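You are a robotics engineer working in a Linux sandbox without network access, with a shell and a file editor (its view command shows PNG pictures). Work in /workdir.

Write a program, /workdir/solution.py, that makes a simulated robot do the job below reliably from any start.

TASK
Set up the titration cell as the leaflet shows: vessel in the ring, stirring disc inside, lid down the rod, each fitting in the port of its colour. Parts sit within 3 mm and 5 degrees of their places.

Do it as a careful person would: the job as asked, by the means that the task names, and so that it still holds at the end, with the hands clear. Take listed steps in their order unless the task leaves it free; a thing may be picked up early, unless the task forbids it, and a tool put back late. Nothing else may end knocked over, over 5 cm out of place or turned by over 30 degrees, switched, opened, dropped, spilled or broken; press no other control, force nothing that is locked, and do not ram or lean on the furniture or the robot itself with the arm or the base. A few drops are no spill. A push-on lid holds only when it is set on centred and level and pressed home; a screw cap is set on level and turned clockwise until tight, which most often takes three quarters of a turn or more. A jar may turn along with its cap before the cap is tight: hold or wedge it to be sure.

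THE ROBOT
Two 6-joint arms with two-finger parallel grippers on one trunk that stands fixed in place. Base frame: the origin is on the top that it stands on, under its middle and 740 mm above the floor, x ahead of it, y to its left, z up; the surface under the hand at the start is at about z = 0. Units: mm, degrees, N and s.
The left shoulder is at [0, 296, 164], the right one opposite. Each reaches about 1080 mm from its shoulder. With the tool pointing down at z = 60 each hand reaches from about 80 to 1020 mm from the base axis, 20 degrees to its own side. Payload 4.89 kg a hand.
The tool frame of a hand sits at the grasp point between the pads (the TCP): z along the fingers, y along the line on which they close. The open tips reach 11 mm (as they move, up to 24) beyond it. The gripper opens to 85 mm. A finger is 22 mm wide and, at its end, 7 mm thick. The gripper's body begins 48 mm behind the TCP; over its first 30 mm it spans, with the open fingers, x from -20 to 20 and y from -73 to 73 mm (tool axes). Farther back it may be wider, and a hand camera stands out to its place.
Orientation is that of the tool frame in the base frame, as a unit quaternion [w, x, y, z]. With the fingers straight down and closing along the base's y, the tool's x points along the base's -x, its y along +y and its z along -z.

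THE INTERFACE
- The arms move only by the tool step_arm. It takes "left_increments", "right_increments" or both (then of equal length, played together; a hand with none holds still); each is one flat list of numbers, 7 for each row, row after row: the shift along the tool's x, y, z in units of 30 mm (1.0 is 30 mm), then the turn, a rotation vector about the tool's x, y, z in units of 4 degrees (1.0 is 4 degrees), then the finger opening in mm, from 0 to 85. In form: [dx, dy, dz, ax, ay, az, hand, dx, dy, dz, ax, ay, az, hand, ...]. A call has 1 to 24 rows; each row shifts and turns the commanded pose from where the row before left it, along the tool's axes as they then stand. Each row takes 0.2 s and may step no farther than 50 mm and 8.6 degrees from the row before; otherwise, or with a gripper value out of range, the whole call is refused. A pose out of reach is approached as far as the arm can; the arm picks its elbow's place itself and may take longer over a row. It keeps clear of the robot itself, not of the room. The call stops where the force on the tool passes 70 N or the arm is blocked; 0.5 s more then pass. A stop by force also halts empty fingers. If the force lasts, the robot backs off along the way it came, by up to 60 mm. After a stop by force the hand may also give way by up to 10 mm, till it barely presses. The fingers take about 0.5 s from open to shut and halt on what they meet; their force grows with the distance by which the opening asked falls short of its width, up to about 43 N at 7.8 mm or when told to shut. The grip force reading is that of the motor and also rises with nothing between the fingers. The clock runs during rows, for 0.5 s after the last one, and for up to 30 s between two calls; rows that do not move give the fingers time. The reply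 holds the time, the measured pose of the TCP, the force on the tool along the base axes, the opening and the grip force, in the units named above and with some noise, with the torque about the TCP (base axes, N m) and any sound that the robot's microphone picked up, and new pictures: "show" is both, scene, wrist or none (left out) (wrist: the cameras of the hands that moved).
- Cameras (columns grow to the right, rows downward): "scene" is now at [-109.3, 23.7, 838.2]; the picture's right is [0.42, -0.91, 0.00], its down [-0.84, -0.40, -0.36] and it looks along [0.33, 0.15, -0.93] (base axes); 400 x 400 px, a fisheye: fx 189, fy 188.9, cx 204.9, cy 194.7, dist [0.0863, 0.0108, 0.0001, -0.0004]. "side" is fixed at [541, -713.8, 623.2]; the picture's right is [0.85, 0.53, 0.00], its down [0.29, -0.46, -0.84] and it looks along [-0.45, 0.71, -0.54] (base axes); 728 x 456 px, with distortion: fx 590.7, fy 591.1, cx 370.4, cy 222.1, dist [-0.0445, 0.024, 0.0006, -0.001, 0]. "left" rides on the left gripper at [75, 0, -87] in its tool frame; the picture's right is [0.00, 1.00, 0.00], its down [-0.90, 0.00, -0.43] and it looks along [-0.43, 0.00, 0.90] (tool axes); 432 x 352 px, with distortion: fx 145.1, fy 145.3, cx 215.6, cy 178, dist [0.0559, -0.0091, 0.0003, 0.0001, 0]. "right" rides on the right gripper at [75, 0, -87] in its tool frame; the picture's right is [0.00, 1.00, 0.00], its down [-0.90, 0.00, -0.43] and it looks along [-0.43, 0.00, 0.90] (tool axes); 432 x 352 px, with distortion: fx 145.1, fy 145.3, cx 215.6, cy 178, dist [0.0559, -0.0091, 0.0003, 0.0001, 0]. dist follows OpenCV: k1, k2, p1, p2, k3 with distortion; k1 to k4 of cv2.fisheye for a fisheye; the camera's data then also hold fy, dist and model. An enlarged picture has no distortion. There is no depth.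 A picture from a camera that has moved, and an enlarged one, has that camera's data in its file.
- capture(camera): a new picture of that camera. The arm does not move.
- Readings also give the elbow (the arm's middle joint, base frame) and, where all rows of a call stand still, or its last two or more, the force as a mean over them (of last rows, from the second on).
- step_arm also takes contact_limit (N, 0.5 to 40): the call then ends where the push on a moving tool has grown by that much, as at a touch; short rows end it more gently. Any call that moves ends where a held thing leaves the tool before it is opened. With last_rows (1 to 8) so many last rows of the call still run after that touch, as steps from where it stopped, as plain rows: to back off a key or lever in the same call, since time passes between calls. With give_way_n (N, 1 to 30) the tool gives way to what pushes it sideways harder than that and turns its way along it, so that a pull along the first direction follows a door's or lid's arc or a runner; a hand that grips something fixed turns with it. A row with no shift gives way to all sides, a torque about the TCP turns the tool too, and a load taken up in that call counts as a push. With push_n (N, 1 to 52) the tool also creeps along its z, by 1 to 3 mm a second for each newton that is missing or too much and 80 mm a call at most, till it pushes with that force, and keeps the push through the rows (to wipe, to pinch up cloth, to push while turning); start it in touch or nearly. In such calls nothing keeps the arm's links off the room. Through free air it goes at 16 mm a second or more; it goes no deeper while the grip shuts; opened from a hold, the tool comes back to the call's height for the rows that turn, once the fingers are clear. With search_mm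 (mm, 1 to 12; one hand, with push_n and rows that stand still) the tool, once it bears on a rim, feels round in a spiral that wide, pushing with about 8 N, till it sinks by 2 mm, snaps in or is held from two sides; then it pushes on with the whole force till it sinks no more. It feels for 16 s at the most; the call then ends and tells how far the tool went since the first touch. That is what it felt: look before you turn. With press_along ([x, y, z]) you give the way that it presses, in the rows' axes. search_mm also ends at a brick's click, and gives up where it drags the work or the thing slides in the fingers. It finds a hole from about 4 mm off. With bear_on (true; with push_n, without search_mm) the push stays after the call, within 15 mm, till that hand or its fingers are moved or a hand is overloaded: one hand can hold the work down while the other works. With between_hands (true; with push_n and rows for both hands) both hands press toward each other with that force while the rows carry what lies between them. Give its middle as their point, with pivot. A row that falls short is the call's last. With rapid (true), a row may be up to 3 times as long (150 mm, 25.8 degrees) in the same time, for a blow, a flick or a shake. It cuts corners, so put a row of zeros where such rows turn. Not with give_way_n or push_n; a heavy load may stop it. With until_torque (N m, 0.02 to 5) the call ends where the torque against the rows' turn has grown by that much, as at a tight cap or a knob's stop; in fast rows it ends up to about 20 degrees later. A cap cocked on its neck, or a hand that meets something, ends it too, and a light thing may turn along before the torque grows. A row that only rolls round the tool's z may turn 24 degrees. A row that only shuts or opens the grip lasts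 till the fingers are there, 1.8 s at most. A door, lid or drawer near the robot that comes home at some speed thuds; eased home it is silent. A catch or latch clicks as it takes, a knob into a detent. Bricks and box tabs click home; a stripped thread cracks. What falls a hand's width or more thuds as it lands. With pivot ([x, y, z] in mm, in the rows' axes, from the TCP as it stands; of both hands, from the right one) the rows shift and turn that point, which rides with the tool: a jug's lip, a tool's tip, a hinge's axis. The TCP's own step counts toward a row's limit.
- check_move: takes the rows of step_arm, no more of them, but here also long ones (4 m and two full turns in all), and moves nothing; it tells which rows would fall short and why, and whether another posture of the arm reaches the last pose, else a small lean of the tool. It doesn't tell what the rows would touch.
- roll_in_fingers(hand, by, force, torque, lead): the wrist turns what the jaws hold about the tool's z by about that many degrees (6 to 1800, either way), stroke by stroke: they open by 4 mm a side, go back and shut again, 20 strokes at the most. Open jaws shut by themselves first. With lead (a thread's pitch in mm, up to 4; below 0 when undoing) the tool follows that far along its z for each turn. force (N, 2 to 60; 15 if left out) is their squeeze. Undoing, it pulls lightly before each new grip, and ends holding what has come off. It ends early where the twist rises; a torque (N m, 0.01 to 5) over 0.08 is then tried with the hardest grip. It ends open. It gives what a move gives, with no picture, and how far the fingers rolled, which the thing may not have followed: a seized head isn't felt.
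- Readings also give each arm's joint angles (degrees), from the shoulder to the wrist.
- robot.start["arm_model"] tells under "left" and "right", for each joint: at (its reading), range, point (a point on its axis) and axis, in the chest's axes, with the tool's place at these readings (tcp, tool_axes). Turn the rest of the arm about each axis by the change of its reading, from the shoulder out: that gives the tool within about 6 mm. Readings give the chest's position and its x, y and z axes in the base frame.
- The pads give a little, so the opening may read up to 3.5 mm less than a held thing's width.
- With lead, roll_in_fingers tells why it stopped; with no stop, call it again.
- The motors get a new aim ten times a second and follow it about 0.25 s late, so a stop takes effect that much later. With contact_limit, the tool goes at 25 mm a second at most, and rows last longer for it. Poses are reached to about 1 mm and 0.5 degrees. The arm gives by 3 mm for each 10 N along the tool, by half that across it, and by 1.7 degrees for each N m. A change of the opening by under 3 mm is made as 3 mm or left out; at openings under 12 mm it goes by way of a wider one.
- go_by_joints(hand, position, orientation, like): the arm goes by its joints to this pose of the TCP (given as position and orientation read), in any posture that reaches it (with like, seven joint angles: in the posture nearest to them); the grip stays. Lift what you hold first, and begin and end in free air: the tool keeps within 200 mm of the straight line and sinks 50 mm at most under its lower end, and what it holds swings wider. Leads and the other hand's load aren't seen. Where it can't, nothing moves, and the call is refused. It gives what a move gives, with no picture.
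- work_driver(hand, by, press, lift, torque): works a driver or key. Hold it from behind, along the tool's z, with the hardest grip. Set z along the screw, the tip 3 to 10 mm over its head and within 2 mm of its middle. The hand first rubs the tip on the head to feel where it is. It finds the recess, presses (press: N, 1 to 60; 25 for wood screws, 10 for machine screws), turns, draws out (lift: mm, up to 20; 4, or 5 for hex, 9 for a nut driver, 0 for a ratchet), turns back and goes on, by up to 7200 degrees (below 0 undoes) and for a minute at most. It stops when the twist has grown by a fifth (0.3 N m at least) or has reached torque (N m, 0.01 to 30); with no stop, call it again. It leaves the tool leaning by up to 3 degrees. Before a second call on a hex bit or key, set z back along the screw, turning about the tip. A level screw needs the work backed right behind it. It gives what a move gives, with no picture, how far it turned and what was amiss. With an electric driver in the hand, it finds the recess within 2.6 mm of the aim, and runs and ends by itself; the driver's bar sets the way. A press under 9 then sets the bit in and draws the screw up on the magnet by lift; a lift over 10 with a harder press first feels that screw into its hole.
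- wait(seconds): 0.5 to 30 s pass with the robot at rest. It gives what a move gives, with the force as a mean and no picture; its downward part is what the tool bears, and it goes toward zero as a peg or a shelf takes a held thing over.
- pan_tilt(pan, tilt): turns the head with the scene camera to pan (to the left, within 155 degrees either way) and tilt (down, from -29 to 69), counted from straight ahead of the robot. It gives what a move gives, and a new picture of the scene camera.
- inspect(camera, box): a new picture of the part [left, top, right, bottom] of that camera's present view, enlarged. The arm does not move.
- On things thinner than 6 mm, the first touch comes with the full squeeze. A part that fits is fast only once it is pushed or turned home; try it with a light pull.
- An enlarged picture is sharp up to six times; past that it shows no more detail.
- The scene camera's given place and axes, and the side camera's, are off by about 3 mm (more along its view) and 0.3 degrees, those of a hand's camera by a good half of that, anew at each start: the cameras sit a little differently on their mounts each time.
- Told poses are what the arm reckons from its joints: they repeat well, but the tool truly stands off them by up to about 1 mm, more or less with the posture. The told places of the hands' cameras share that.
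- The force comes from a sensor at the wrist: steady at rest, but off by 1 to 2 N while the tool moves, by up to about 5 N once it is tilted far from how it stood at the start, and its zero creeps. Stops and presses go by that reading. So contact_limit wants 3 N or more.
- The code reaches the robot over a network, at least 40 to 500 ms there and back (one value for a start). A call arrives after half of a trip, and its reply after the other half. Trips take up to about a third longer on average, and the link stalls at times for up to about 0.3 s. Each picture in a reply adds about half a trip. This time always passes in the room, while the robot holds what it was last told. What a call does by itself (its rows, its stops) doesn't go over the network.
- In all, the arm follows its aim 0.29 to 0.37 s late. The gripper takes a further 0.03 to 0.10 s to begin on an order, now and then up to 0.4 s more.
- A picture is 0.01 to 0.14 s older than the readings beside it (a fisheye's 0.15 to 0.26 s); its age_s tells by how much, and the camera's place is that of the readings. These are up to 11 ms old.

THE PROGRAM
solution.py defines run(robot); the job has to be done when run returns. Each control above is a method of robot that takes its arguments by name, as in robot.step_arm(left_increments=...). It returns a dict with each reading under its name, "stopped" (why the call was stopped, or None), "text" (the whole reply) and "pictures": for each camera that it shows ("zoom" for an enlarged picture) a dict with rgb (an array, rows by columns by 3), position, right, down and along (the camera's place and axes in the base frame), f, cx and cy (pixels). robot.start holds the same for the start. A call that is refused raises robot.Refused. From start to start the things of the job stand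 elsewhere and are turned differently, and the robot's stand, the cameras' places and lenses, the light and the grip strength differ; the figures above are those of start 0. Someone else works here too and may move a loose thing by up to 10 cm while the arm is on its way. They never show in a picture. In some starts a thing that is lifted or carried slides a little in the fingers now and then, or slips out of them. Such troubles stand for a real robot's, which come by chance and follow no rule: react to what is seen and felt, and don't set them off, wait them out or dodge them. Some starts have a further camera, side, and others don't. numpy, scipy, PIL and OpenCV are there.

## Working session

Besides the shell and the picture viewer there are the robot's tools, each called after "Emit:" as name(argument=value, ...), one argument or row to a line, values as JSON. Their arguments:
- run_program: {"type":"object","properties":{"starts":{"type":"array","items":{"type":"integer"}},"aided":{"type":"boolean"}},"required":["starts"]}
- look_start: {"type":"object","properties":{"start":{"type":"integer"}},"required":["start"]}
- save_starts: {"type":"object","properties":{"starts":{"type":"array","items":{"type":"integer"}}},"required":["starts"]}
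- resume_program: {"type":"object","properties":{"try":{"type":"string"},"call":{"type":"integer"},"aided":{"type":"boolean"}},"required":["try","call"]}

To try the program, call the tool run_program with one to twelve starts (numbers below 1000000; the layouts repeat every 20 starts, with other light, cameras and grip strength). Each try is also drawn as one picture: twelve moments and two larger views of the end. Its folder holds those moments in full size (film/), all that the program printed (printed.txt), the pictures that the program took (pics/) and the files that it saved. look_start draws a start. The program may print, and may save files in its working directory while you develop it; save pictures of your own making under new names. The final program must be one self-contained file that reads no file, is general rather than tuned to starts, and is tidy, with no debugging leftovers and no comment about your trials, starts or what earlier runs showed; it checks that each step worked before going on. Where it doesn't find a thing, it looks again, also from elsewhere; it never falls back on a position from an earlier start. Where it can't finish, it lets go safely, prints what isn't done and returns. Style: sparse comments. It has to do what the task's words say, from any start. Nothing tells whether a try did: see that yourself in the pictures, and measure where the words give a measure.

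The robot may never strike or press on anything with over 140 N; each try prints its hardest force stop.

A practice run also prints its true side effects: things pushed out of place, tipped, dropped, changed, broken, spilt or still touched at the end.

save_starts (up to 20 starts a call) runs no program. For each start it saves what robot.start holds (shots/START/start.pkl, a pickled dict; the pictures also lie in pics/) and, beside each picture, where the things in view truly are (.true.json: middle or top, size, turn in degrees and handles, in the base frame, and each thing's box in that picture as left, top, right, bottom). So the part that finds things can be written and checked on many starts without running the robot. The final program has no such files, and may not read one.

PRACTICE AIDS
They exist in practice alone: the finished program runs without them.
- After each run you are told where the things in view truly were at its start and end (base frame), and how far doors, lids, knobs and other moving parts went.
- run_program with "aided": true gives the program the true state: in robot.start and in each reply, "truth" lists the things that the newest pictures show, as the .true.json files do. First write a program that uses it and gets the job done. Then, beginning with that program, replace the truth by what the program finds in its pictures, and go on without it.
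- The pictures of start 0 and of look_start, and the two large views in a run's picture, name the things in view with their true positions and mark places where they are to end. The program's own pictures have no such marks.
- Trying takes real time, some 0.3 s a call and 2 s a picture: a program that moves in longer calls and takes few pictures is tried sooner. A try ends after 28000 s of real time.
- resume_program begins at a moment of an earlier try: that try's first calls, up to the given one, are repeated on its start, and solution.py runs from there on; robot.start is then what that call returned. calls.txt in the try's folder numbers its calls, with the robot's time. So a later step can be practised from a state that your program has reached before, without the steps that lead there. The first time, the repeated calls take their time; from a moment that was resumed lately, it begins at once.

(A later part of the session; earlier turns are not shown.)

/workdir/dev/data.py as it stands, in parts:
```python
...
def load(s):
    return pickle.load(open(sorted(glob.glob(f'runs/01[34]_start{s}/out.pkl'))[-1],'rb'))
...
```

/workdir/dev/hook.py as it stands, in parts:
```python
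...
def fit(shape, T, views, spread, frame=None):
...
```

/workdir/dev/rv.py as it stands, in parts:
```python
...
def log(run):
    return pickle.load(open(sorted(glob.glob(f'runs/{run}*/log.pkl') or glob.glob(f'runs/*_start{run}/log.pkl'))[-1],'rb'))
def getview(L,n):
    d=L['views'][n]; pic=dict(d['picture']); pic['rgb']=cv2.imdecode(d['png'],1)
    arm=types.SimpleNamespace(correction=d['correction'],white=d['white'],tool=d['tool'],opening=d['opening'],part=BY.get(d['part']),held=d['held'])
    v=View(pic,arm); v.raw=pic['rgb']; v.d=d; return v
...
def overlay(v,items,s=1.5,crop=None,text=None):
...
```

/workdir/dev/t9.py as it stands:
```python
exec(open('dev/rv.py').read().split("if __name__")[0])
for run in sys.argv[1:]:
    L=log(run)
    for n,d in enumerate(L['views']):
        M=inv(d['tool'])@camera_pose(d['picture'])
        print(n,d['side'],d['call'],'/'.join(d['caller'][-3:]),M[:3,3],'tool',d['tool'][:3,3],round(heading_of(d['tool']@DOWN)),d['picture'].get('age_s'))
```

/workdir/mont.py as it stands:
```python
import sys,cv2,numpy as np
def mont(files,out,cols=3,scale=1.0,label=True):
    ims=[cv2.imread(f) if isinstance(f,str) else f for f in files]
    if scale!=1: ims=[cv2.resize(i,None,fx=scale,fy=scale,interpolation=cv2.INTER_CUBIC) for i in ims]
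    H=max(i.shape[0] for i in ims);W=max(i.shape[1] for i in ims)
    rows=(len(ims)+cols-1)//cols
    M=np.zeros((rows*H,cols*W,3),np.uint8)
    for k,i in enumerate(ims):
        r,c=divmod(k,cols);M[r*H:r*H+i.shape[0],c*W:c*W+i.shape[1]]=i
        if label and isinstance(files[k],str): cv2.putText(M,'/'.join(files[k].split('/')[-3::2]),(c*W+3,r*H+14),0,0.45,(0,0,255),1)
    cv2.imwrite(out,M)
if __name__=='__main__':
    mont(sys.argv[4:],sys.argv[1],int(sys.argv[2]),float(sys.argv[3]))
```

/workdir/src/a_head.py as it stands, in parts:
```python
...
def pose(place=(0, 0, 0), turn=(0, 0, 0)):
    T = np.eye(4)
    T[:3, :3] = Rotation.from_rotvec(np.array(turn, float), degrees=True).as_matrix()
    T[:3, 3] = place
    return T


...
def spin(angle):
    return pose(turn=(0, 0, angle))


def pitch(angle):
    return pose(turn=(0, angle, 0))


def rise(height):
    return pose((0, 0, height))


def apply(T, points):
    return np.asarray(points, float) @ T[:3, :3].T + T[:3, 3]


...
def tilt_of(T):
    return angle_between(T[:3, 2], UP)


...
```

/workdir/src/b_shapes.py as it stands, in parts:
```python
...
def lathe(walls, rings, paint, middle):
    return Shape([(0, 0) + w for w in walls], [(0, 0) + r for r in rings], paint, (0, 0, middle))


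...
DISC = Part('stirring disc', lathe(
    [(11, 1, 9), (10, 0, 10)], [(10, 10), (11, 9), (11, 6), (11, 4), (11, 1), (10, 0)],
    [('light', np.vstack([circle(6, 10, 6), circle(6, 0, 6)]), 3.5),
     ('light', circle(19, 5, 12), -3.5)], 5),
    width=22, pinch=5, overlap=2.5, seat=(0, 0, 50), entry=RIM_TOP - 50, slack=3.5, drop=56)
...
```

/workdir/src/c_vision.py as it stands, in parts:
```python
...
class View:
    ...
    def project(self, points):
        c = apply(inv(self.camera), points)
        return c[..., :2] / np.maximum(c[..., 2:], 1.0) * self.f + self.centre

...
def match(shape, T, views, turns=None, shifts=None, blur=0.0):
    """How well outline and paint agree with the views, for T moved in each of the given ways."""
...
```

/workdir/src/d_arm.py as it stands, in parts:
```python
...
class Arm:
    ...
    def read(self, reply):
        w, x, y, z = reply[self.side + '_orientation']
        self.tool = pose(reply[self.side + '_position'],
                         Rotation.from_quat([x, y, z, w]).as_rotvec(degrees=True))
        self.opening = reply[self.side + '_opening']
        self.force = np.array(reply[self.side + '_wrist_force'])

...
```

```bash
cd /workdir && python dev/t9.py 025_start0 | head -60; python dev/t9.py 025_start11 | sed -n 1,60p | cut -c1-150
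```

```text
0 left 7 calibrate/cell_guesses/survey [ 75.     0.05 -87.  ] tool [330.2 139.6 330.5] 0 0.035
1 left 9 calibrate/cell_guesses/survey [ 74.9    0.27 -87.1 ] tool [329.8  -0.5 330.2] 0 0.045
2 left 11 calibrate/cell_guesses/survey [ 74.75   0.09 -87.05] tool [ 329.8 -140.1  330.1] 0 0.022
3 left 13 new/calibrate/view [ 75.22   0.02 -86.8 ] tool [274.7 -47.8 199. ] 174 0.035
4 left 15 new/calibrate/view [ 74.9   -0.15 -86.91] tool [274.7 -47.7 249.5] -95 0.045
5 left 17 new/calibrate/view [ 74.97  -0.28 -86.96] tool [274.9 -47.8 200. ] -5 0.044
6 left 19 new/calibrate/view [ 75.36  -0.16 -86.92] tool [274.4 -47.7 249.3] 85 0.021
7 left 21 locate/part_guesses/survey [ 75.14   0.   -86.99] tool [330.4  -9.7 330. ] 0 0.047
8 left 23 locate/part_guesses/survey [ 74.83  -0.32 -86.65] tool [329.5 109.8 330.1] 0 0.024
9 left 25 locate/part_guesses/survey [ 75.11  -0.   -87.14] tool [329.2 229.5 329.5] 0 0.034
10 left 27 locate/part_guesses/survey [ 74.99   0.   -86.8 ] tool [330.7 341.9 329.7] 0 0.034
11 left 29 locate/look/view [ 74.87   0.06 -87.  ] tool [306.1 321.6 198.6] -6 0.046
12 left 31 locate/look/view [ 74.89   0.21 -87.  ] tool [294.4 201.7 198.5] -6 0.023
13 left 35 install/pick/view [ 75.03  -0.25 -86.75] tool [302.2 262.2 119.2] 0 0.026
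14 left 42 insert/sight_load/view [ 75.22  -0.   -86.95] tool [302.2 262.  239.8] 0 0.029
15 left 44 find_cell/look/view [ 74.98   0.05 -87.28] tool [354.2 -51.7 239.5] -50 0.025
16 left 46 find_cell/look/view [ 74.95   0.39 -87.14] tool [ 261.6 -128.9  240.4] -50 0.035
17 left 50 insert/sight_load/view [ 74.85  -0.22 -87.35] tool [273.1 -48.1 133.9] -50 0.022
18 left 51 install/insert/view [ 74.84  -0.22 -87.45] tool [273.1 -48.1 133.9] -50 0.022
19 left 59 find_cell/look/view [ 75.07  -0.43 -86.92] tool [353.8 -52.2 199.1] -51 0.021
20 left 61 find_cell/look/view [ 75.36   0.3  -86.85] tool [ 261.5 -129.8  199.1] -50 0.031
21 left 63 locate/look/view [ 75.16  -0.2  -86.85] tool [273.   21.  198.4] -54 0.028
22 left 65 locate/look/view [ 74.83   0.21 -86.92] tool [176.2 -51.  198.5] -54 0.027
23 left 67 locate/look/view [ 74.77  -0.39 -86.88] tool [275.6 -17.1 198.3] -56 0.034
24 left 69 locate/look/view [ 75.06   0.2  -87.14] tool [175.4 -84.  198.3] -56 0.034
25 left 71 locate/part_guesses/survey [ 75.21  -0.05 -86.95] tool [330.7  -9.7 330.3] 0 0.04
26 left 73 locate/part_guesses/survey [ 74.94   0.25 -87.  ] tool [329.5 109.9 329.6] 0 0.03
27 left 75 locate/part_guesses/survey [ 75.14  -0.1  -87.2 ] tool [329.9 230.1 329.3] 0 0.05
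28 left 77 locate/part_guesses/survey [ 74.84  -0.1  -87.1 ] tool [331.8 341.5 330.2] 0 0.05
29 left 79 locate/look/view [ 75.04   0.03 -86.95] tool [273.4  25.5 198. ] -53 0.033
30 left 81 locate/look/view [ 75.1   -0.04 -87.05] tool [177.7 -46.5 198. ] -53 0.033
31 left 83 locate/look/view [ 75.06  -0.09 -87.05] tool [276.5 -16.7 198.2] -57 0.019
32 left 85 locate/look/view [ 75.28  -0.06 -87.05] tool [175.9 -84.  198.3] -57 0.053
33 left 87 locate/look/view [ 75.06  -0.1  -86.88] tool [273.3  26.2 197.9] -53 0.029
34 left 89 locate/look/view [ 75.48  -0.03 -86.62] tool [176.9 -46.8 199. ] -53 0.029
35 left 91 locate/look/view [ 74.94  -0.05 -87.11] tool [275.8 -17.3 198.8] -56 0.052
36 left 93 locate/look/view [ 75.22  -0.02 -87.05] tool [175.3 -83.8 198.8] -57 0.052
37 left 95 locate/part_guesses/survey [ 74.95  -0.45 -86.75] tool [285.8 332.6 329.8] 0 0.035
38 left 97 locate/part_guesses/survey [ 75.25  -0.22 -86.95] tool [260.3 320.6 329.5] 0 0.025
39 left 99 locate/part_guesses/survey [ 75.     0.15 -87.15] tool [260.2 190.1 329.1] 0 0.035
40 left 101 locate/part_guesses/survey [ 74.9   -0.05 -86.95] tool [260.4  59.9 329.7] 0 0.035
41 left 103 locate/part_guesses/survey [ 75.     0.2  -87.15] tool [260.9 -70.  329.1] 0 0.021
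42 left 105 locate/part_guesses/survey [ 75.    -0.15 -86.95] tool [ 261.  -199.7  329.7] 0 0.021
43 left 107 locate/look/view [ 74.88  -0.21 -87.32] tool [229.4 278.3 198.8] -22 0.047
44 left 109 locate/look/view [ 75.39  -0.14 -86.92] tool [184.  167.  198.6] -22 0.047
45 left 111 locate/look/view [ 75.13   0.23 -86.77] tool [244.2 242.5 199.1] -30 0.037
46 left 113 locate/look/view [ 74.72   0.12 -87.07] tool [183.  138.4 198.7] -30 0.037
47 left 115 locate/look/view [ 74.61  -0.11 -86.94] tool [229.9 278.  198.6] -23 0.05
48 left 117 locate/look/view [ 75.16   0.24 -86.75] tool [184.  166.8 198.8] -23 0.05
49 left 119 locate/look/view [ 74.86   0.04 -87.28] tool [244.3 242.3 198.6] -31 0.027
50 left 121 locate/look/view [ 74.9    0.41 -87.39] tool [183.2 139.1 198.4] -30 0.036
51 left 123 locate/part_guesses/survey [ 75.    -0.12 -86.75] tool [450.3 367.3 329.2] 0 0.04
52 left 125 locate/part_guesses/survey [ 75.03   0.05 -87.3 ] tool [429.9 319.9 329.3] 0 0.04
53 left 127 locate/part_guesses/survey [ 75.23   0.05 -87.1 ] tool [430.  189.8 330.2] 0 0.039
54 left 129 locate/part_guesses/survey [ 74.83  -0.25 -87.2 ] tool [430.   59.5 329.5] 0 0.039
55 left 131 locate/part_guesses/survey [ 75.13   0.05 -87.09] tool [429.7 -70.5 329.3] 0 0.049
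56 left 133 locate/part_guesses/survey [ 75.13  -0.05 -87.19] tool [ 429.8 -199.9  329.6] 0 0.039
57 left 135 locate/look/view [ 75.18  -0.07 -87.16] tool [ 337.6 -317.5  199.1] -64 0.039
58 left 137 locate/look/view [ 74.89   0.12 -86.99] tool [ 229.7 -369.1  199.6] -64 0.025
59 left 139 locate/look/view [ 75.04  -0.05 -86.87] tool [400.9   1.8 198.6] -43 0.042
0 left 7 calibrate/cell_guesses/survey [ 74.95  -0.1  -87.15] tool [329.7 139.9 330.1] 0 0.027
1 left 9 calibrate/cell_guesses/survey [ 74.87   0.27 -87.05] tool [329.5  -0.3 329.9] 0 0.04
2 left 11 calibrate/cell_guesses/survey [ 75.04   0.04 -86.7 ] tool [ 329.7 -140.2  329.6] 0 0.02
3 left 13 new/calibrate/view [ 75.38  -0.13 -87.25] tool [231.4  -6.5 200.9] 174 0.023
4 left 15 new/calibrate/view [ 74.92   0.36 -86.92] tool [231.3  -6.3 250.7] -96 0.041
5 left 17 new/calibrate/view [ 75.36   0.12 -87.  ] tool [231.7  -6.6 200.6] -6 0.04
6 left 19 new/calibrate/view [ 75.52  -0.1  -86.98] tool [231.2  -6.2 249.5] 84 0.029
7 left 21 locate/part_guesses/survey [ 75.3   -0.03 -87.01] tool [329.7 -10.2 330.3] 0 0.052
8 left 23 locate/part_guesses/survey [ 75.06  -0.31 -87.  ] tool [330.  109.9 329.8] 0 0.022
9 left 25 locate/part_guesses/survey [ 74.86  -0.28 -86.91] tool [329.4 230.1 330.2] 0 0.052
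10 left 27 locate/part_guesses/survey [ 74.99  -0.12 -86.78] tool [331.6 341.8 331. ] 0 0.045
11 left 29 locate/look/view [ 75.    -0.18 -86.85] tool [266.7 338.2 199.1] -2 0.025
12 left 31 locate/look/view [ 74.99   0.01 -87.08] tool [260.4 217.6 198.9] -2 0.038
13 left 35 install/pick/view [ 74.87  -0.07 -87.01] tool [264.4 277.9 117.8] 0 0.046
14 left 42 insert/sight_load/view [ 74.87  -0.03 -87.1 ] tool [264.6 278.5 240.4] 0 0.044
15 left 44 find_cell/look/view [ 75.09   0.03 -87.17] tool [300.7 -47.9 240.4] -79 0.04
16 left 46 find_cell/look/view [ 74.92   0.09 -87.07] tool [183.9 -71.3 240.7] -79 0.036
17 left 50 insert/sight_load/view [ 74.99   0.06 -87.11] tool [231.7  -5.5 135.6] -79 0.045
18 left 51 install/insert/view [ 74.99   0.03 -87.21] tool [231.7  -5.5 135.6] -79 0.022
19 left 59 find_cell/look/view [ 74.91  -0.08 -86.89] tool [301.7 -47.3 198.7] -79 0.027
20 left 61 find_cell/look/view [ 75.23   0.36 -86.79] tool [183.6 -71.4 198.6] -79 0.05
21 left 63 locate/look/view [ 74.99   0.22 -86.75] tool [263.8 340.8 199.4] 2 0.029
22 left 65 locate/look/view [ 75.07   0.02 -86.86] tool [267.8 221.1 198.8] 2 0.049
23 left 69 locate/look/view [ 74.99   0.03 -87.05] tool [264.6 341.2 198.6] 2 0.027
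24 left 71 locate/look/view [ 74.9   -0.08 -87.05] tool [268.5 221.3 198.7] 2 0.047
25 left 76 install/pick/view [ 74.94   0.12 -87.14] tool [189.6 298.8  69.6] -91 0.019
26 left 82 locate/look/view [ 75.12   0.01 -86.8 ] tool [265.3 341.9 198.5] 2 0.042
27 left 84 locate/look/view [ 75.21   0.29 -86.9 ] tool [268.6 221.2 198.7] 2 0.039
28 left 86 locate/look/view [ 75.01  -0.18 -87.1 ] tool [265.  341.2 198.5] 2 0.02
29 left 88 locate/look/view [ 75.2    0.29 -86.7 ] tool [268.8 221.3 199. ] 2 0.05
30 left 90 locate/look/view [ 74.91   0.09 -86.9 ] tool [265.4 340.6 198.9] 2 0.031
31 left 92 locate/look/view [ 75.04   0.27 -87.  ] tool [268.8 221.3 199.1] 2 0.037
32 left 94 locate/look/view [ 74.96  -0.19 -86.8 ] tool [265.4 341.6 198.9] 2 0.047
33 left 96 locate/look/view [ 74.97  -0.27 -86.8 ] tool [268.8 221.4 198.9] 2 0.051
34 left 98 locate/look/view [ 75.15   0.02 -87.3 ] tool [265.  340.6 198.5] 2 0.045
35 left 100 locate/look/view [ 74.91   0.28 -86.91] tool [268.9 220.6 198.7] 2 0.028
36 left 102 locate/look/view [ 74.82  -0.28 -87.  ] tool [264.9 341.4 198.8] 2 0.045
37 left 104 locate/look/view [ 75.21   0.28 -86.91] tool [269.  221.6 198.7] 2 0.045
38 left 106 locate/look/view [ 75.11  -0.28 -87.  ] tool [265.2 341.5 198.6] 2 0.023
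39 left 108 locate/look/view [ 75.04   0.25 -87.  ] tool [268.7 221.5 198.3] 2 0.043
40 left 110 locate/look/view [ 74.86  -0.11 -87.1 ] tool [264.9 341.5 198.7] 2 0.04
41 left 112 locate/look/view [ 74.97   0.05 -87.2 ] tool [268.4 221.6 199. ] 2 0.027
42 left 114 locate/look/view [ 74.97  -0.01 -87.  ] tool [265.7 341.3 198.9] 2 0.024
43 left 116 locate/look/view [ 75.16   0.15 -87.  ] tool [268.7 221.5 198.8] 2 0.02
44 left 118 locate/look/view [ 75.15   0.08 -86.8 ] tool [265.6 340.9 199. ] 2 0.028
45 left 120 locate/look/view [ 74.91   0.18 -87.1 ] tool [268.9 221.  198.7] 2 0.051
46 left 125 install/pick/view [ 74.85  -0.22 -87.07] tool [208.5 316.6  71.5] -30 0.03
47 left 132 locate/look/view [ 75.12   0.1  -87.01] tool [266.7 341.1 198.3] 2 0.024
48 left 134 locate/look/view [ 74.9   -0.13 -86.95] tool [269.  221.6 198. ] 2 0.04
49 left 136 locate/part_guesses/survey [ 75.26   0.13 -86.85] tool [331.   -9.9 329.7] 0 0.036
50 left 138 locate/part_guesses/survey [ 75.08  -0.1  -87.1 ] tool [330.2 110.2 329.9] 0 0.025
51 left 140 locate/part_guesses/survey [ 75.17  -0.2  -87.1 ] tool [330.4 230.4 330.3] 0 0.038
52 left 142 locate/part_guesses/survey [ 75.36  -0.26 -87.  ] tool [332.3 341.7 330. ] 0 0.045
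53 left 144 locate/look/view [ 74.95  -0.06 -86.9 ] tool [503.2 535.8 198.7] 24 0.034
54 left 146 locate/look/view [ 75.27  -0.01 -86.76] tool [551.3 425.5 198.9] 24 0.027
55 left 148 locate/look/view [ 75.04   0.45 -87.18] tool [557.3 205.2 198.4] -16 0.049
56 left 150 locate/look/view [ 74.81   0.42 -86.93] tool [524.4  89.  198.4] -16 0.022
57 left 152 locate/look/view [ 75.04   0.16 -86.82] tool [503.3 536.3 198.9] 24 0.037
58 left 154 locate/look/view [ 75.09   0.51 -86.72] tool [552.  425.9 198.8] 24 0.031
59 left 156 locate/look/view [ 75.4    0.49 -86.91] tool [556.3 205.5 198.4] -16 0.046Traceback (most recent call last):
  File "/workdir/dev/t9.py", line 6, in <module>
    print(n,d['side'],d['call'],'/'.join(d['caller'][-3:]),M[:3,3],'tool',d['tool'][:3,3],round(heading_of(d['tool']@DOWN)),d['picture'].get('age_s'))
    ~~~~~^^^^^^^^^^^^^^^^^^^^^^^^^^^^^^^^^^^^^^^^^^^^^^^^^^^^^^^^^^^^^^^^^^^^^^^^^^^^^^^^^^^^^^^^^^^^^^^^^^^^^^^^^^^^^^^^^^^^^^^^^^^^^^^^^^^^^^^^^^^^^
BrokenPipeError: [Errno 32] Broken pipe
```

```bash
cd /workdir && python dev/rv.py 025_start0:v7,v8,v9,v10 025_start11:v7,v8,v9,v10
```

```text
(no output)
```

View /workdir/v/a.png

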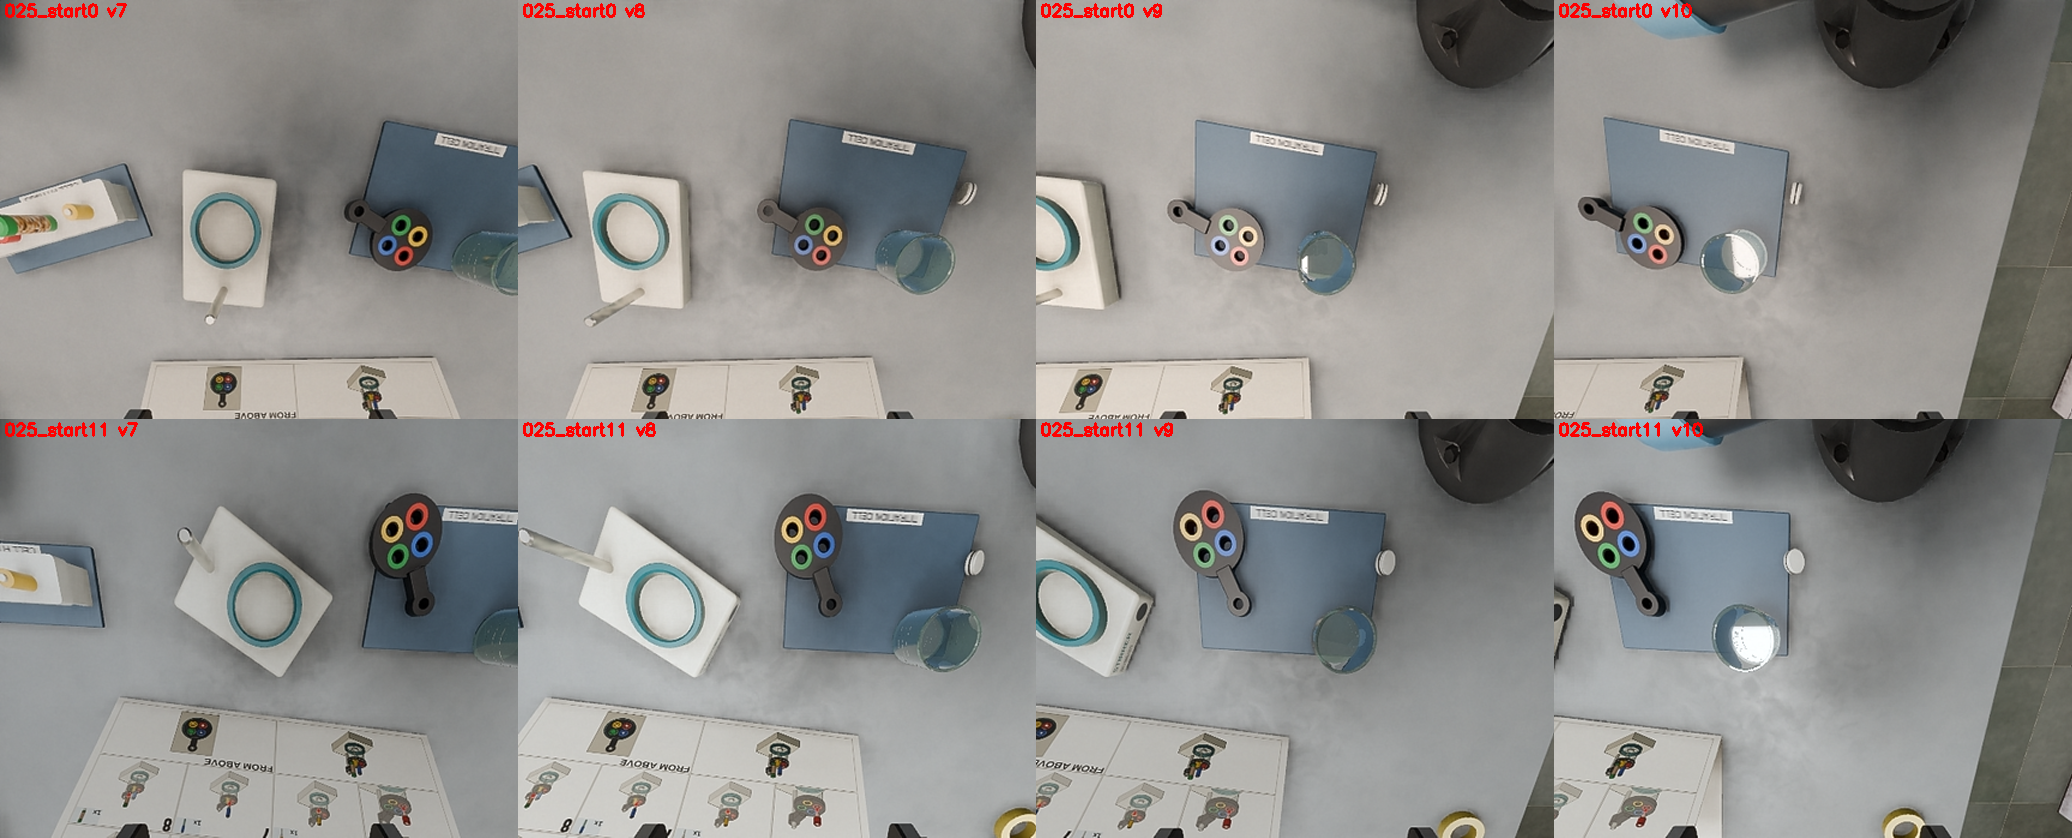

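```bash
cd /workdir && grep -v "  fit#" runs/025_start11/printed.txt | cut -c1-200 | sed -n 10,90p; tail -12 runs/025_start11/calls.txt | cut -c1-260
```

```text
[ 54    97] lower vessel left -0.6 xy [-0.  -0.1] F [-0.6, -0.4, 1.3] (0.0s)
[ 55    98]       truth titration vessel base [232.  -4.  86.] -1.0 0
[ 61   105] offset_from_seat vessel [ 0.5  0.4 -0.7  0.6 -0.   0. ] g0.77 #44 (0.3s)
[ 65   111] locate stirring disc [188.9 325.5   0.6 -20.3   0.7   0. ] g0.69 #54 (0.6s)
[ 66   111] reaches left hand would fall short: row 4 (row 4: the arm would meet the robot's body; short by 7.0 mm and 0.0 degrees; no clear posture reaches the last pose from here; it does with the t
[ 67   111] reaches left hand would fall short: row 4 (row 4: the arm would meet the robot's body; short by 7.0 mm and 0.0 degrees; no clear posture reaches the last pose from here; it does with the t
stirring disc: there is no way to take hold of it
[ 71   116] locate stirring disc [188.7 325.5   0.5 -19.4   1.7   0. ] g0.72 #64 (0.6s)
[ 72   116] plan_grasp stirring disc tool [189.5 318.   28.7] tilt 26 lean 45 roll -64 swing -24/88 (0.1s)
[ 77   131] play stopped in row 12 (left hand): the force on the tool changed by as muc {'contact_limit': 5} at [188.9 316.5  33.5] F [-0.4, 0.2, 0.7] (0.0s)
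stirring disc: a finger met something
[ 84   141] locate stirring disc [188.5 325.6   1.5 -19.7   1.7   0. ] g0.72 #76 (0.6s)
stirring disc: there is no way to take hold of it
[ 88   146] locate stirring disc [188.6 325.6   1.2 -19.7   0.7   0. ] g0.72 #86 (0.6s)
stirring disc: there is no way to take hold of it
[ 92   150] locate stirring disc [188.7 325.6   1.5 -19.8   1.    0. ] g0.73 #96 (0.6s)
stirring disc: there is no way to take hold of it
[ 96   155] locate stirring disc [189.3 325.3   1.5 -20.4  -2.8   0. ] g0.72 #106 (0.6s)
stirring disc: there is no way to take hold of it
[100   159] locate stirring disc [188.8 325.5   1.5 -19.8   0.1   0. ] g0.71 #116 (0.6s)
stirring disc: there is no way to take hold of it
[104   163] locate stirring disc [188.6 325.5   1.6 -19.6   1.7   0. ] g0.72 #126 (0.6s)
stirring disc: there is no way to take hold of it
[108   168] locate stirring disc [188.7 325.4   1.5 -20.    0.3   0. ] g0.73 #136 (0.6s)
stirring disc: there is no way to take hold of it
[112   172] locate stirring disc [188.8 325.6   1.  -19.4   0.1   0. ] g0.72 #146 (0.7s)
stirring disc: there is no way to take hold of it
[116   177] locate stirring disc [188.6 325.5   1.4 -19.8   0.8   0. ] g0.73 #156 (0.6s)
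stirring disc: there is no way to take hold of it
[120   181] locate stirring disc [188.8 327.4   0.8   0.    0.    0. ] g0.74 #166 (0.6s)
[121   181] plan_grasp stirring disc tool [195.1 323.7  28.9] tilt 20 lean 20 roll -27 swing -1/88 (0.1s)
[127   196]       truth stirring disc base [189. 333.  12.] 9.0 66
[127   196]       truth cell lid base [190. 159.  21.] -67.0 0
[127   196]       truth cell parts holder base [213. 227.   4.] -94.0 0
[128   197]       truth stirring disc base [184. 330.  11.] -31.0 93
[128   197]       truth cell lid base [191. 148.  21.] -65.0 0
[128   197]       truth cell parts holder base [211. 218.   4.] -92.0 0
[129   199]       truth stirring disc base [181. 331.  11.] -28.0 90
stirring disc: the fingers did not close on it
[142   214] scan stirring disc False [529.6 482.1   9.2] g0.21 [539.8 142.9  11.6] g0.18 (6.9s)
[142   214] scan lid False [231.5 166.6  26.3] g0.89 [133.3 221.2  25.4] g0.13 (4.3s)
[147   232]       truth titration cell leaflet base [450.  -8. 133.] -97.0 0
[149   234]       truth titration cell leaflet base [434. -11. 133.] -96.0 0
[150   234] scan stirring disc True [529.6 482.1   9.2] g0.21 [539.8 142.9  11.6] g0.18 (7.2s)
[155   251]       truth titration cell leaflet base [428.  -4. 133.] -94.0 0
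[159   257]       truth titration cell leaflet base [410.  22. 133.] -83.0 0
[170   266] scan stirring disc False [ 175.  -311.7   11. ] g0.69 [ 173.6 -328.5   14.7] g0.62 (9.4s)
stirring disc: the left arm did not get where it was going
stirring disc: the left arm did not get where it was going
stirring disc: the left arm did not get where it was going
stirring disc: the left arm did not get where it was going
the left arm did not get where it was going
Not done: stirring disc, lid, septum plug, dosing tip, platinum electrode, drying tube
views 68 cpu 61
172 278.6 s inspect
173 280.0 s step_arm
174 280.9 s step_arm
175 281.9 s step_arm
176 282.9 s step_arm
177 283.8 s step_arm
178 284.8 s step_arm
179 285.9 s step_arm
180 286.8 s step_arm
181 287.8 s step_arm
182 288.8 s step_arm
183 289.9 s step_arm
```

```bash
cd /workdir && ls runs/025_start11 | head; python - <<'E'
import json,glob
for s in range(20):
    T={}
    for f in glob.glob(f'shots/{s}/pics/*.true.json')+glob.glob(f'shots/{s}/*.true.json'):
        d=json.load(open(f)); d=d['things'] if isinstance(d,dict) else d
        for t in d: T[t['name']]=t
    if s==0: 
        for n,t in T.items(): print(n,{k:v for k,v in t.items() if k!='box'})
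    print(s,' | '.join(f"{n[:7]} {[round(x) for x in t['centre']]} {round(t['yaw'])}" for n,t in T.items() if any(k in n for k in('easel','leaflet','stand','disc','tray','rack'))))
E
```

```text
calls.txt
film
film.png
log.pkl
pics
printed.txt
solution.py
titration stand {'name': 'titration stand', 'centre': [287.0, -49.0, 80.0], 'size': [100.0, 140.0, 160.0], 'yaw': -96.0, 'tilt': 0, 'foot_top_z': [0.0, 160.0]}
titration vessel {'name': 'titration vessel', 'centre': [302.0, 262.0, 48.0], 'size': [60.0, 60.0, 80.0], 'yaw': -74.0, 'tilt': 0, 'foot_top_z': [8.0, 88.0]}
stirring disc {'name': 'stirring disc', 'centre': [234.0, 328.0, 11.0], 'size': [22.0, 22.0, 10.0], 'yaw': 167.0, 'tilt': 90, 'foot_top_z': [-3.0, 24.0]}
cell lid {'name': 'cell lid', 'centre': [272.0, 139.0, 22.0], 'size': [70.0, 113.0, 27.0], 'yaw': 152.0, 'tilt': 0, 'foot_top_z': [8.0, 35.0]}
septum plug {'name': 'septum plug', 'centre': [275.0, -266.0, 76.0], 'size': [16.0, 16.0, 32.0], 'yaw': -76.0, 'tilt': 0, 'foot_top_z': [60.0, 92.0]}
dosing tip {'name': 'dosing tip', 'centre': [254.0, -185.0, 61.0], 'size': [14.0, 14.0, 90.0], 'yaw': -76.0, 'tilt': 0, 'foot_top_z': [16.0, 106.0]}
platinum electrode {'name': 'platinum electrode', 'centre': [285.0, -307.0, 69.0], 'size': [15.0, 15.0, 111.0], 'yaw': -76.0, 'tilt': 0, 'foot_top_z': [13.0, 124.0]}
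drying tube {'name': 'drying tube', 'centre': [264.0, -226.0, 102.0], 'size': [17.0, 17.0, 88.0], 'yaw': -76.0, 'tilt': 0, 'foot_top_z': [58.0, 146.0]}
titration cell leaflet {'name': 'titration cell leaflet', 'centre': [546.0, 41.0, 133.0], 'size': [420.0, 193.0, 265.0], 'yaw': -89.0, 'tilt': 0, 'foot_top_z': [0.0, 265.0]}
lens wipe box {'name': 'lens wipe box', 'centre': [590.0, -510.0, 35.0], 'size': [110.0, 110.0, 70.0], 'yaw': -97.0, 'tilt': 0, 'foot_top_z': [0.0, 70.0]}
fitting holder {'name': 'fitting holder', 'centre': [265.0, -247.0, 37.0], 'size': [190.0, 80.0, 74.0], 'yaw': -76.0, 'tilt': 0, 'foot_top_z': [0.0, 74.0]}
cell parts holder {'name': 'cell parts holder', 'centre': [246.0, 212.0, 4.0], 'size': [200.0, 140.0, 8.0], 'yaw': -98.0, 'tilt': 0, 'foot_top_z': [0.0, 8.0]}
0 titrati [287, -49, 80] -96 | stirrin [234, 328, 11] 167 | titrati [546, 41, 133] -89
1 titrati [323, -80, 80] 44 | stirrin [299, 222, 13] -88 | titrati [550, -23, 133] -94
2 titrati [343, -50, 80] 19 | stirrin [280, 253, 13] 61 | titrati [583, 35, 133] -89
3 titrati [353, -49, 80] -113 | stirrin [283, 251, 13] -92 | titrati [590, -25, 133] -94
4 titrati [293, -14, 80] 111 | stirrin [299, 312, 13] -75 | titrati [592, -44, 133] -85
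5 titrati [346, 31, 80] 68 | stirrin [274, 314, 13] -87 | titrati [619, 14, 133] -91
6 titrati [260, -21, 80] -115 | stirrin [231, 282, 13] -97 | titrati [539, -60, 133] -89
7 titrati [307, -170, 80] 106 | stirrin [239, 232, 13] -102 | titrati [534, -131, 133] -85
8 titrati [335, 46, 80] -177 | stirrin [277, 427, 13] -105 | titrati [558, 166, 133] -97
9 titrati [318, -26, 80] 105 | stirrin [315, 264, 13] 12 | titrati [532, 36, 133] -86
10 titrati [254, -34, 80] 166 | stirrin [257, 316, 13] -115 | titrati [531, 80, 133] -99
11 titrati [225, -16, 80] 146 | stirrin [188, 327, 10] 23 | titrati [455, 0, 133] -98
12 titrati [359, -39, 80] -157 | stirrin [304, 317, 13] -111 | titrati [599, 26, 133] -96
13 titrati [357, 11, 80] -57 | stirrin [281, 348, 13] -125 | titrati [571, 9, 133] -88
14 titrati [185, -19, 80] -172 | stirrin [195, 288, 13] 50 | titrati [456, 64, 133] -84
15 titrati [342, 77, 80] 66 | stirrin [272, 406, 13] -100 | titrati [593, 28, 133] -87
16 titrati [239, -67, 80] -68 | stirrin [235, 211, 13] -89 | titrati [510, -129, 133] -94
17 titrati [343, -114, 80] 70 | stirrin [288, 183, 13] 112 | titrati [569, -120, 133] -83
18 titrati [348, -4, 80] 160 | stirrin [312, 312, 13] -89 | titrati [573, -20, 133] -91
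19 titrati [319, 11, 80] 85 | stirrin [305, 346, 13] -101 | titrati [576, 21, 133] -92
```

```bash
cd /workdir && cat > dev/t11.py <<'E'
exec(open('dev/rv.py').read().split("if __name__")[0])
L=log('025_start11'); V=[getview(L,n) for n in (38,39)]
def disc(rt=9.4,ch=1.5,b=.9):
    return lathe([(11,ch,10-ch),(rt,0,10)],[(rt,10),(11,10-ch),(11,5+b),(11,5-b),(11,ch),(rt,0)],DISC.shape.paint,5)
T0=pose((188,327,10))@pose(turn=(-37,0,0))@rise(-5)
ims=[]
for name,S in (('old',DISC.shape),('new',disc())):
    T,g=fit(S,T0,V,(1,1,1,2,2,0))
    print(name,apply(T,S.middle),tilt_of(T),g,match(S,T,V))
    for v in V: ims.append(overlay(v,[(S,T)],4,crop=420,text=name))
    G=[pose((188,327,9))@spin(a)@pitch(t)@rise(-5) for t,step in ((0,360),(35,60),(90,90)) for a in range(0,360 if t<90 else 180,step)]
    for T in G:
        T,g=fit(S,T,V,(3,3,3,12,12,12)); print('   ',apply(T,S.middle),round(tilt_of(T)),round(g,2))
for v in V: ims.append(cv2.getRectSubPix(cv2.resize(v.raw[...,::-1],None,fx=4,fy=4,interpolation=cv2.INTER_CUBIC),(420,420),tuple(v.project(np.array([188,327,10.]))*4)))
mont(ims,'v/a.png',3)
E
python dev/t11.py
```

```text
old [188.69 327.09   9.39] 36.10188153520584 0.9025970116514442 (array([0.9]), array([1.37]))
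    [188.7  327.41   8.86] 0 0.67
    [188.6  327.14   6.3 ] 20 0.72
    [188.64 327.13   6.37] 20 0.71
    [188.69 327.14   6.29] 20 0.73
    [188.76 327.17   6.26] 20 0.7
    [188.91 328.39   6.62] 4 0.69
    [188.56 328.89   7.79] 17 0.68
    [188.53 327.14   6.27] 20 0.73
    [188.61 329.11   7.98] 148 0.55
new [188.69 327.14   9.73] 33.96146708687167 0.743752544432672 (array([0.74]), array([1.35]))
    [188.75 327.47   8.27] 1 0.66
    [188.68 327.43   8.28] 1 0.64
    [188.72 327.65   5.86] 16 0.69
    [188.85 327.46   6.35] 18 0.69
    [189.02 327.38   6.46] 19 0.65
    [188.84 328.52   8.77] 15 0.62
    [188.75 328.52   8.86] 15 0.64
    [188.55 327.44   7.34] 7 0.66
    [188.83 328.54   8.92] 162 0.64
```

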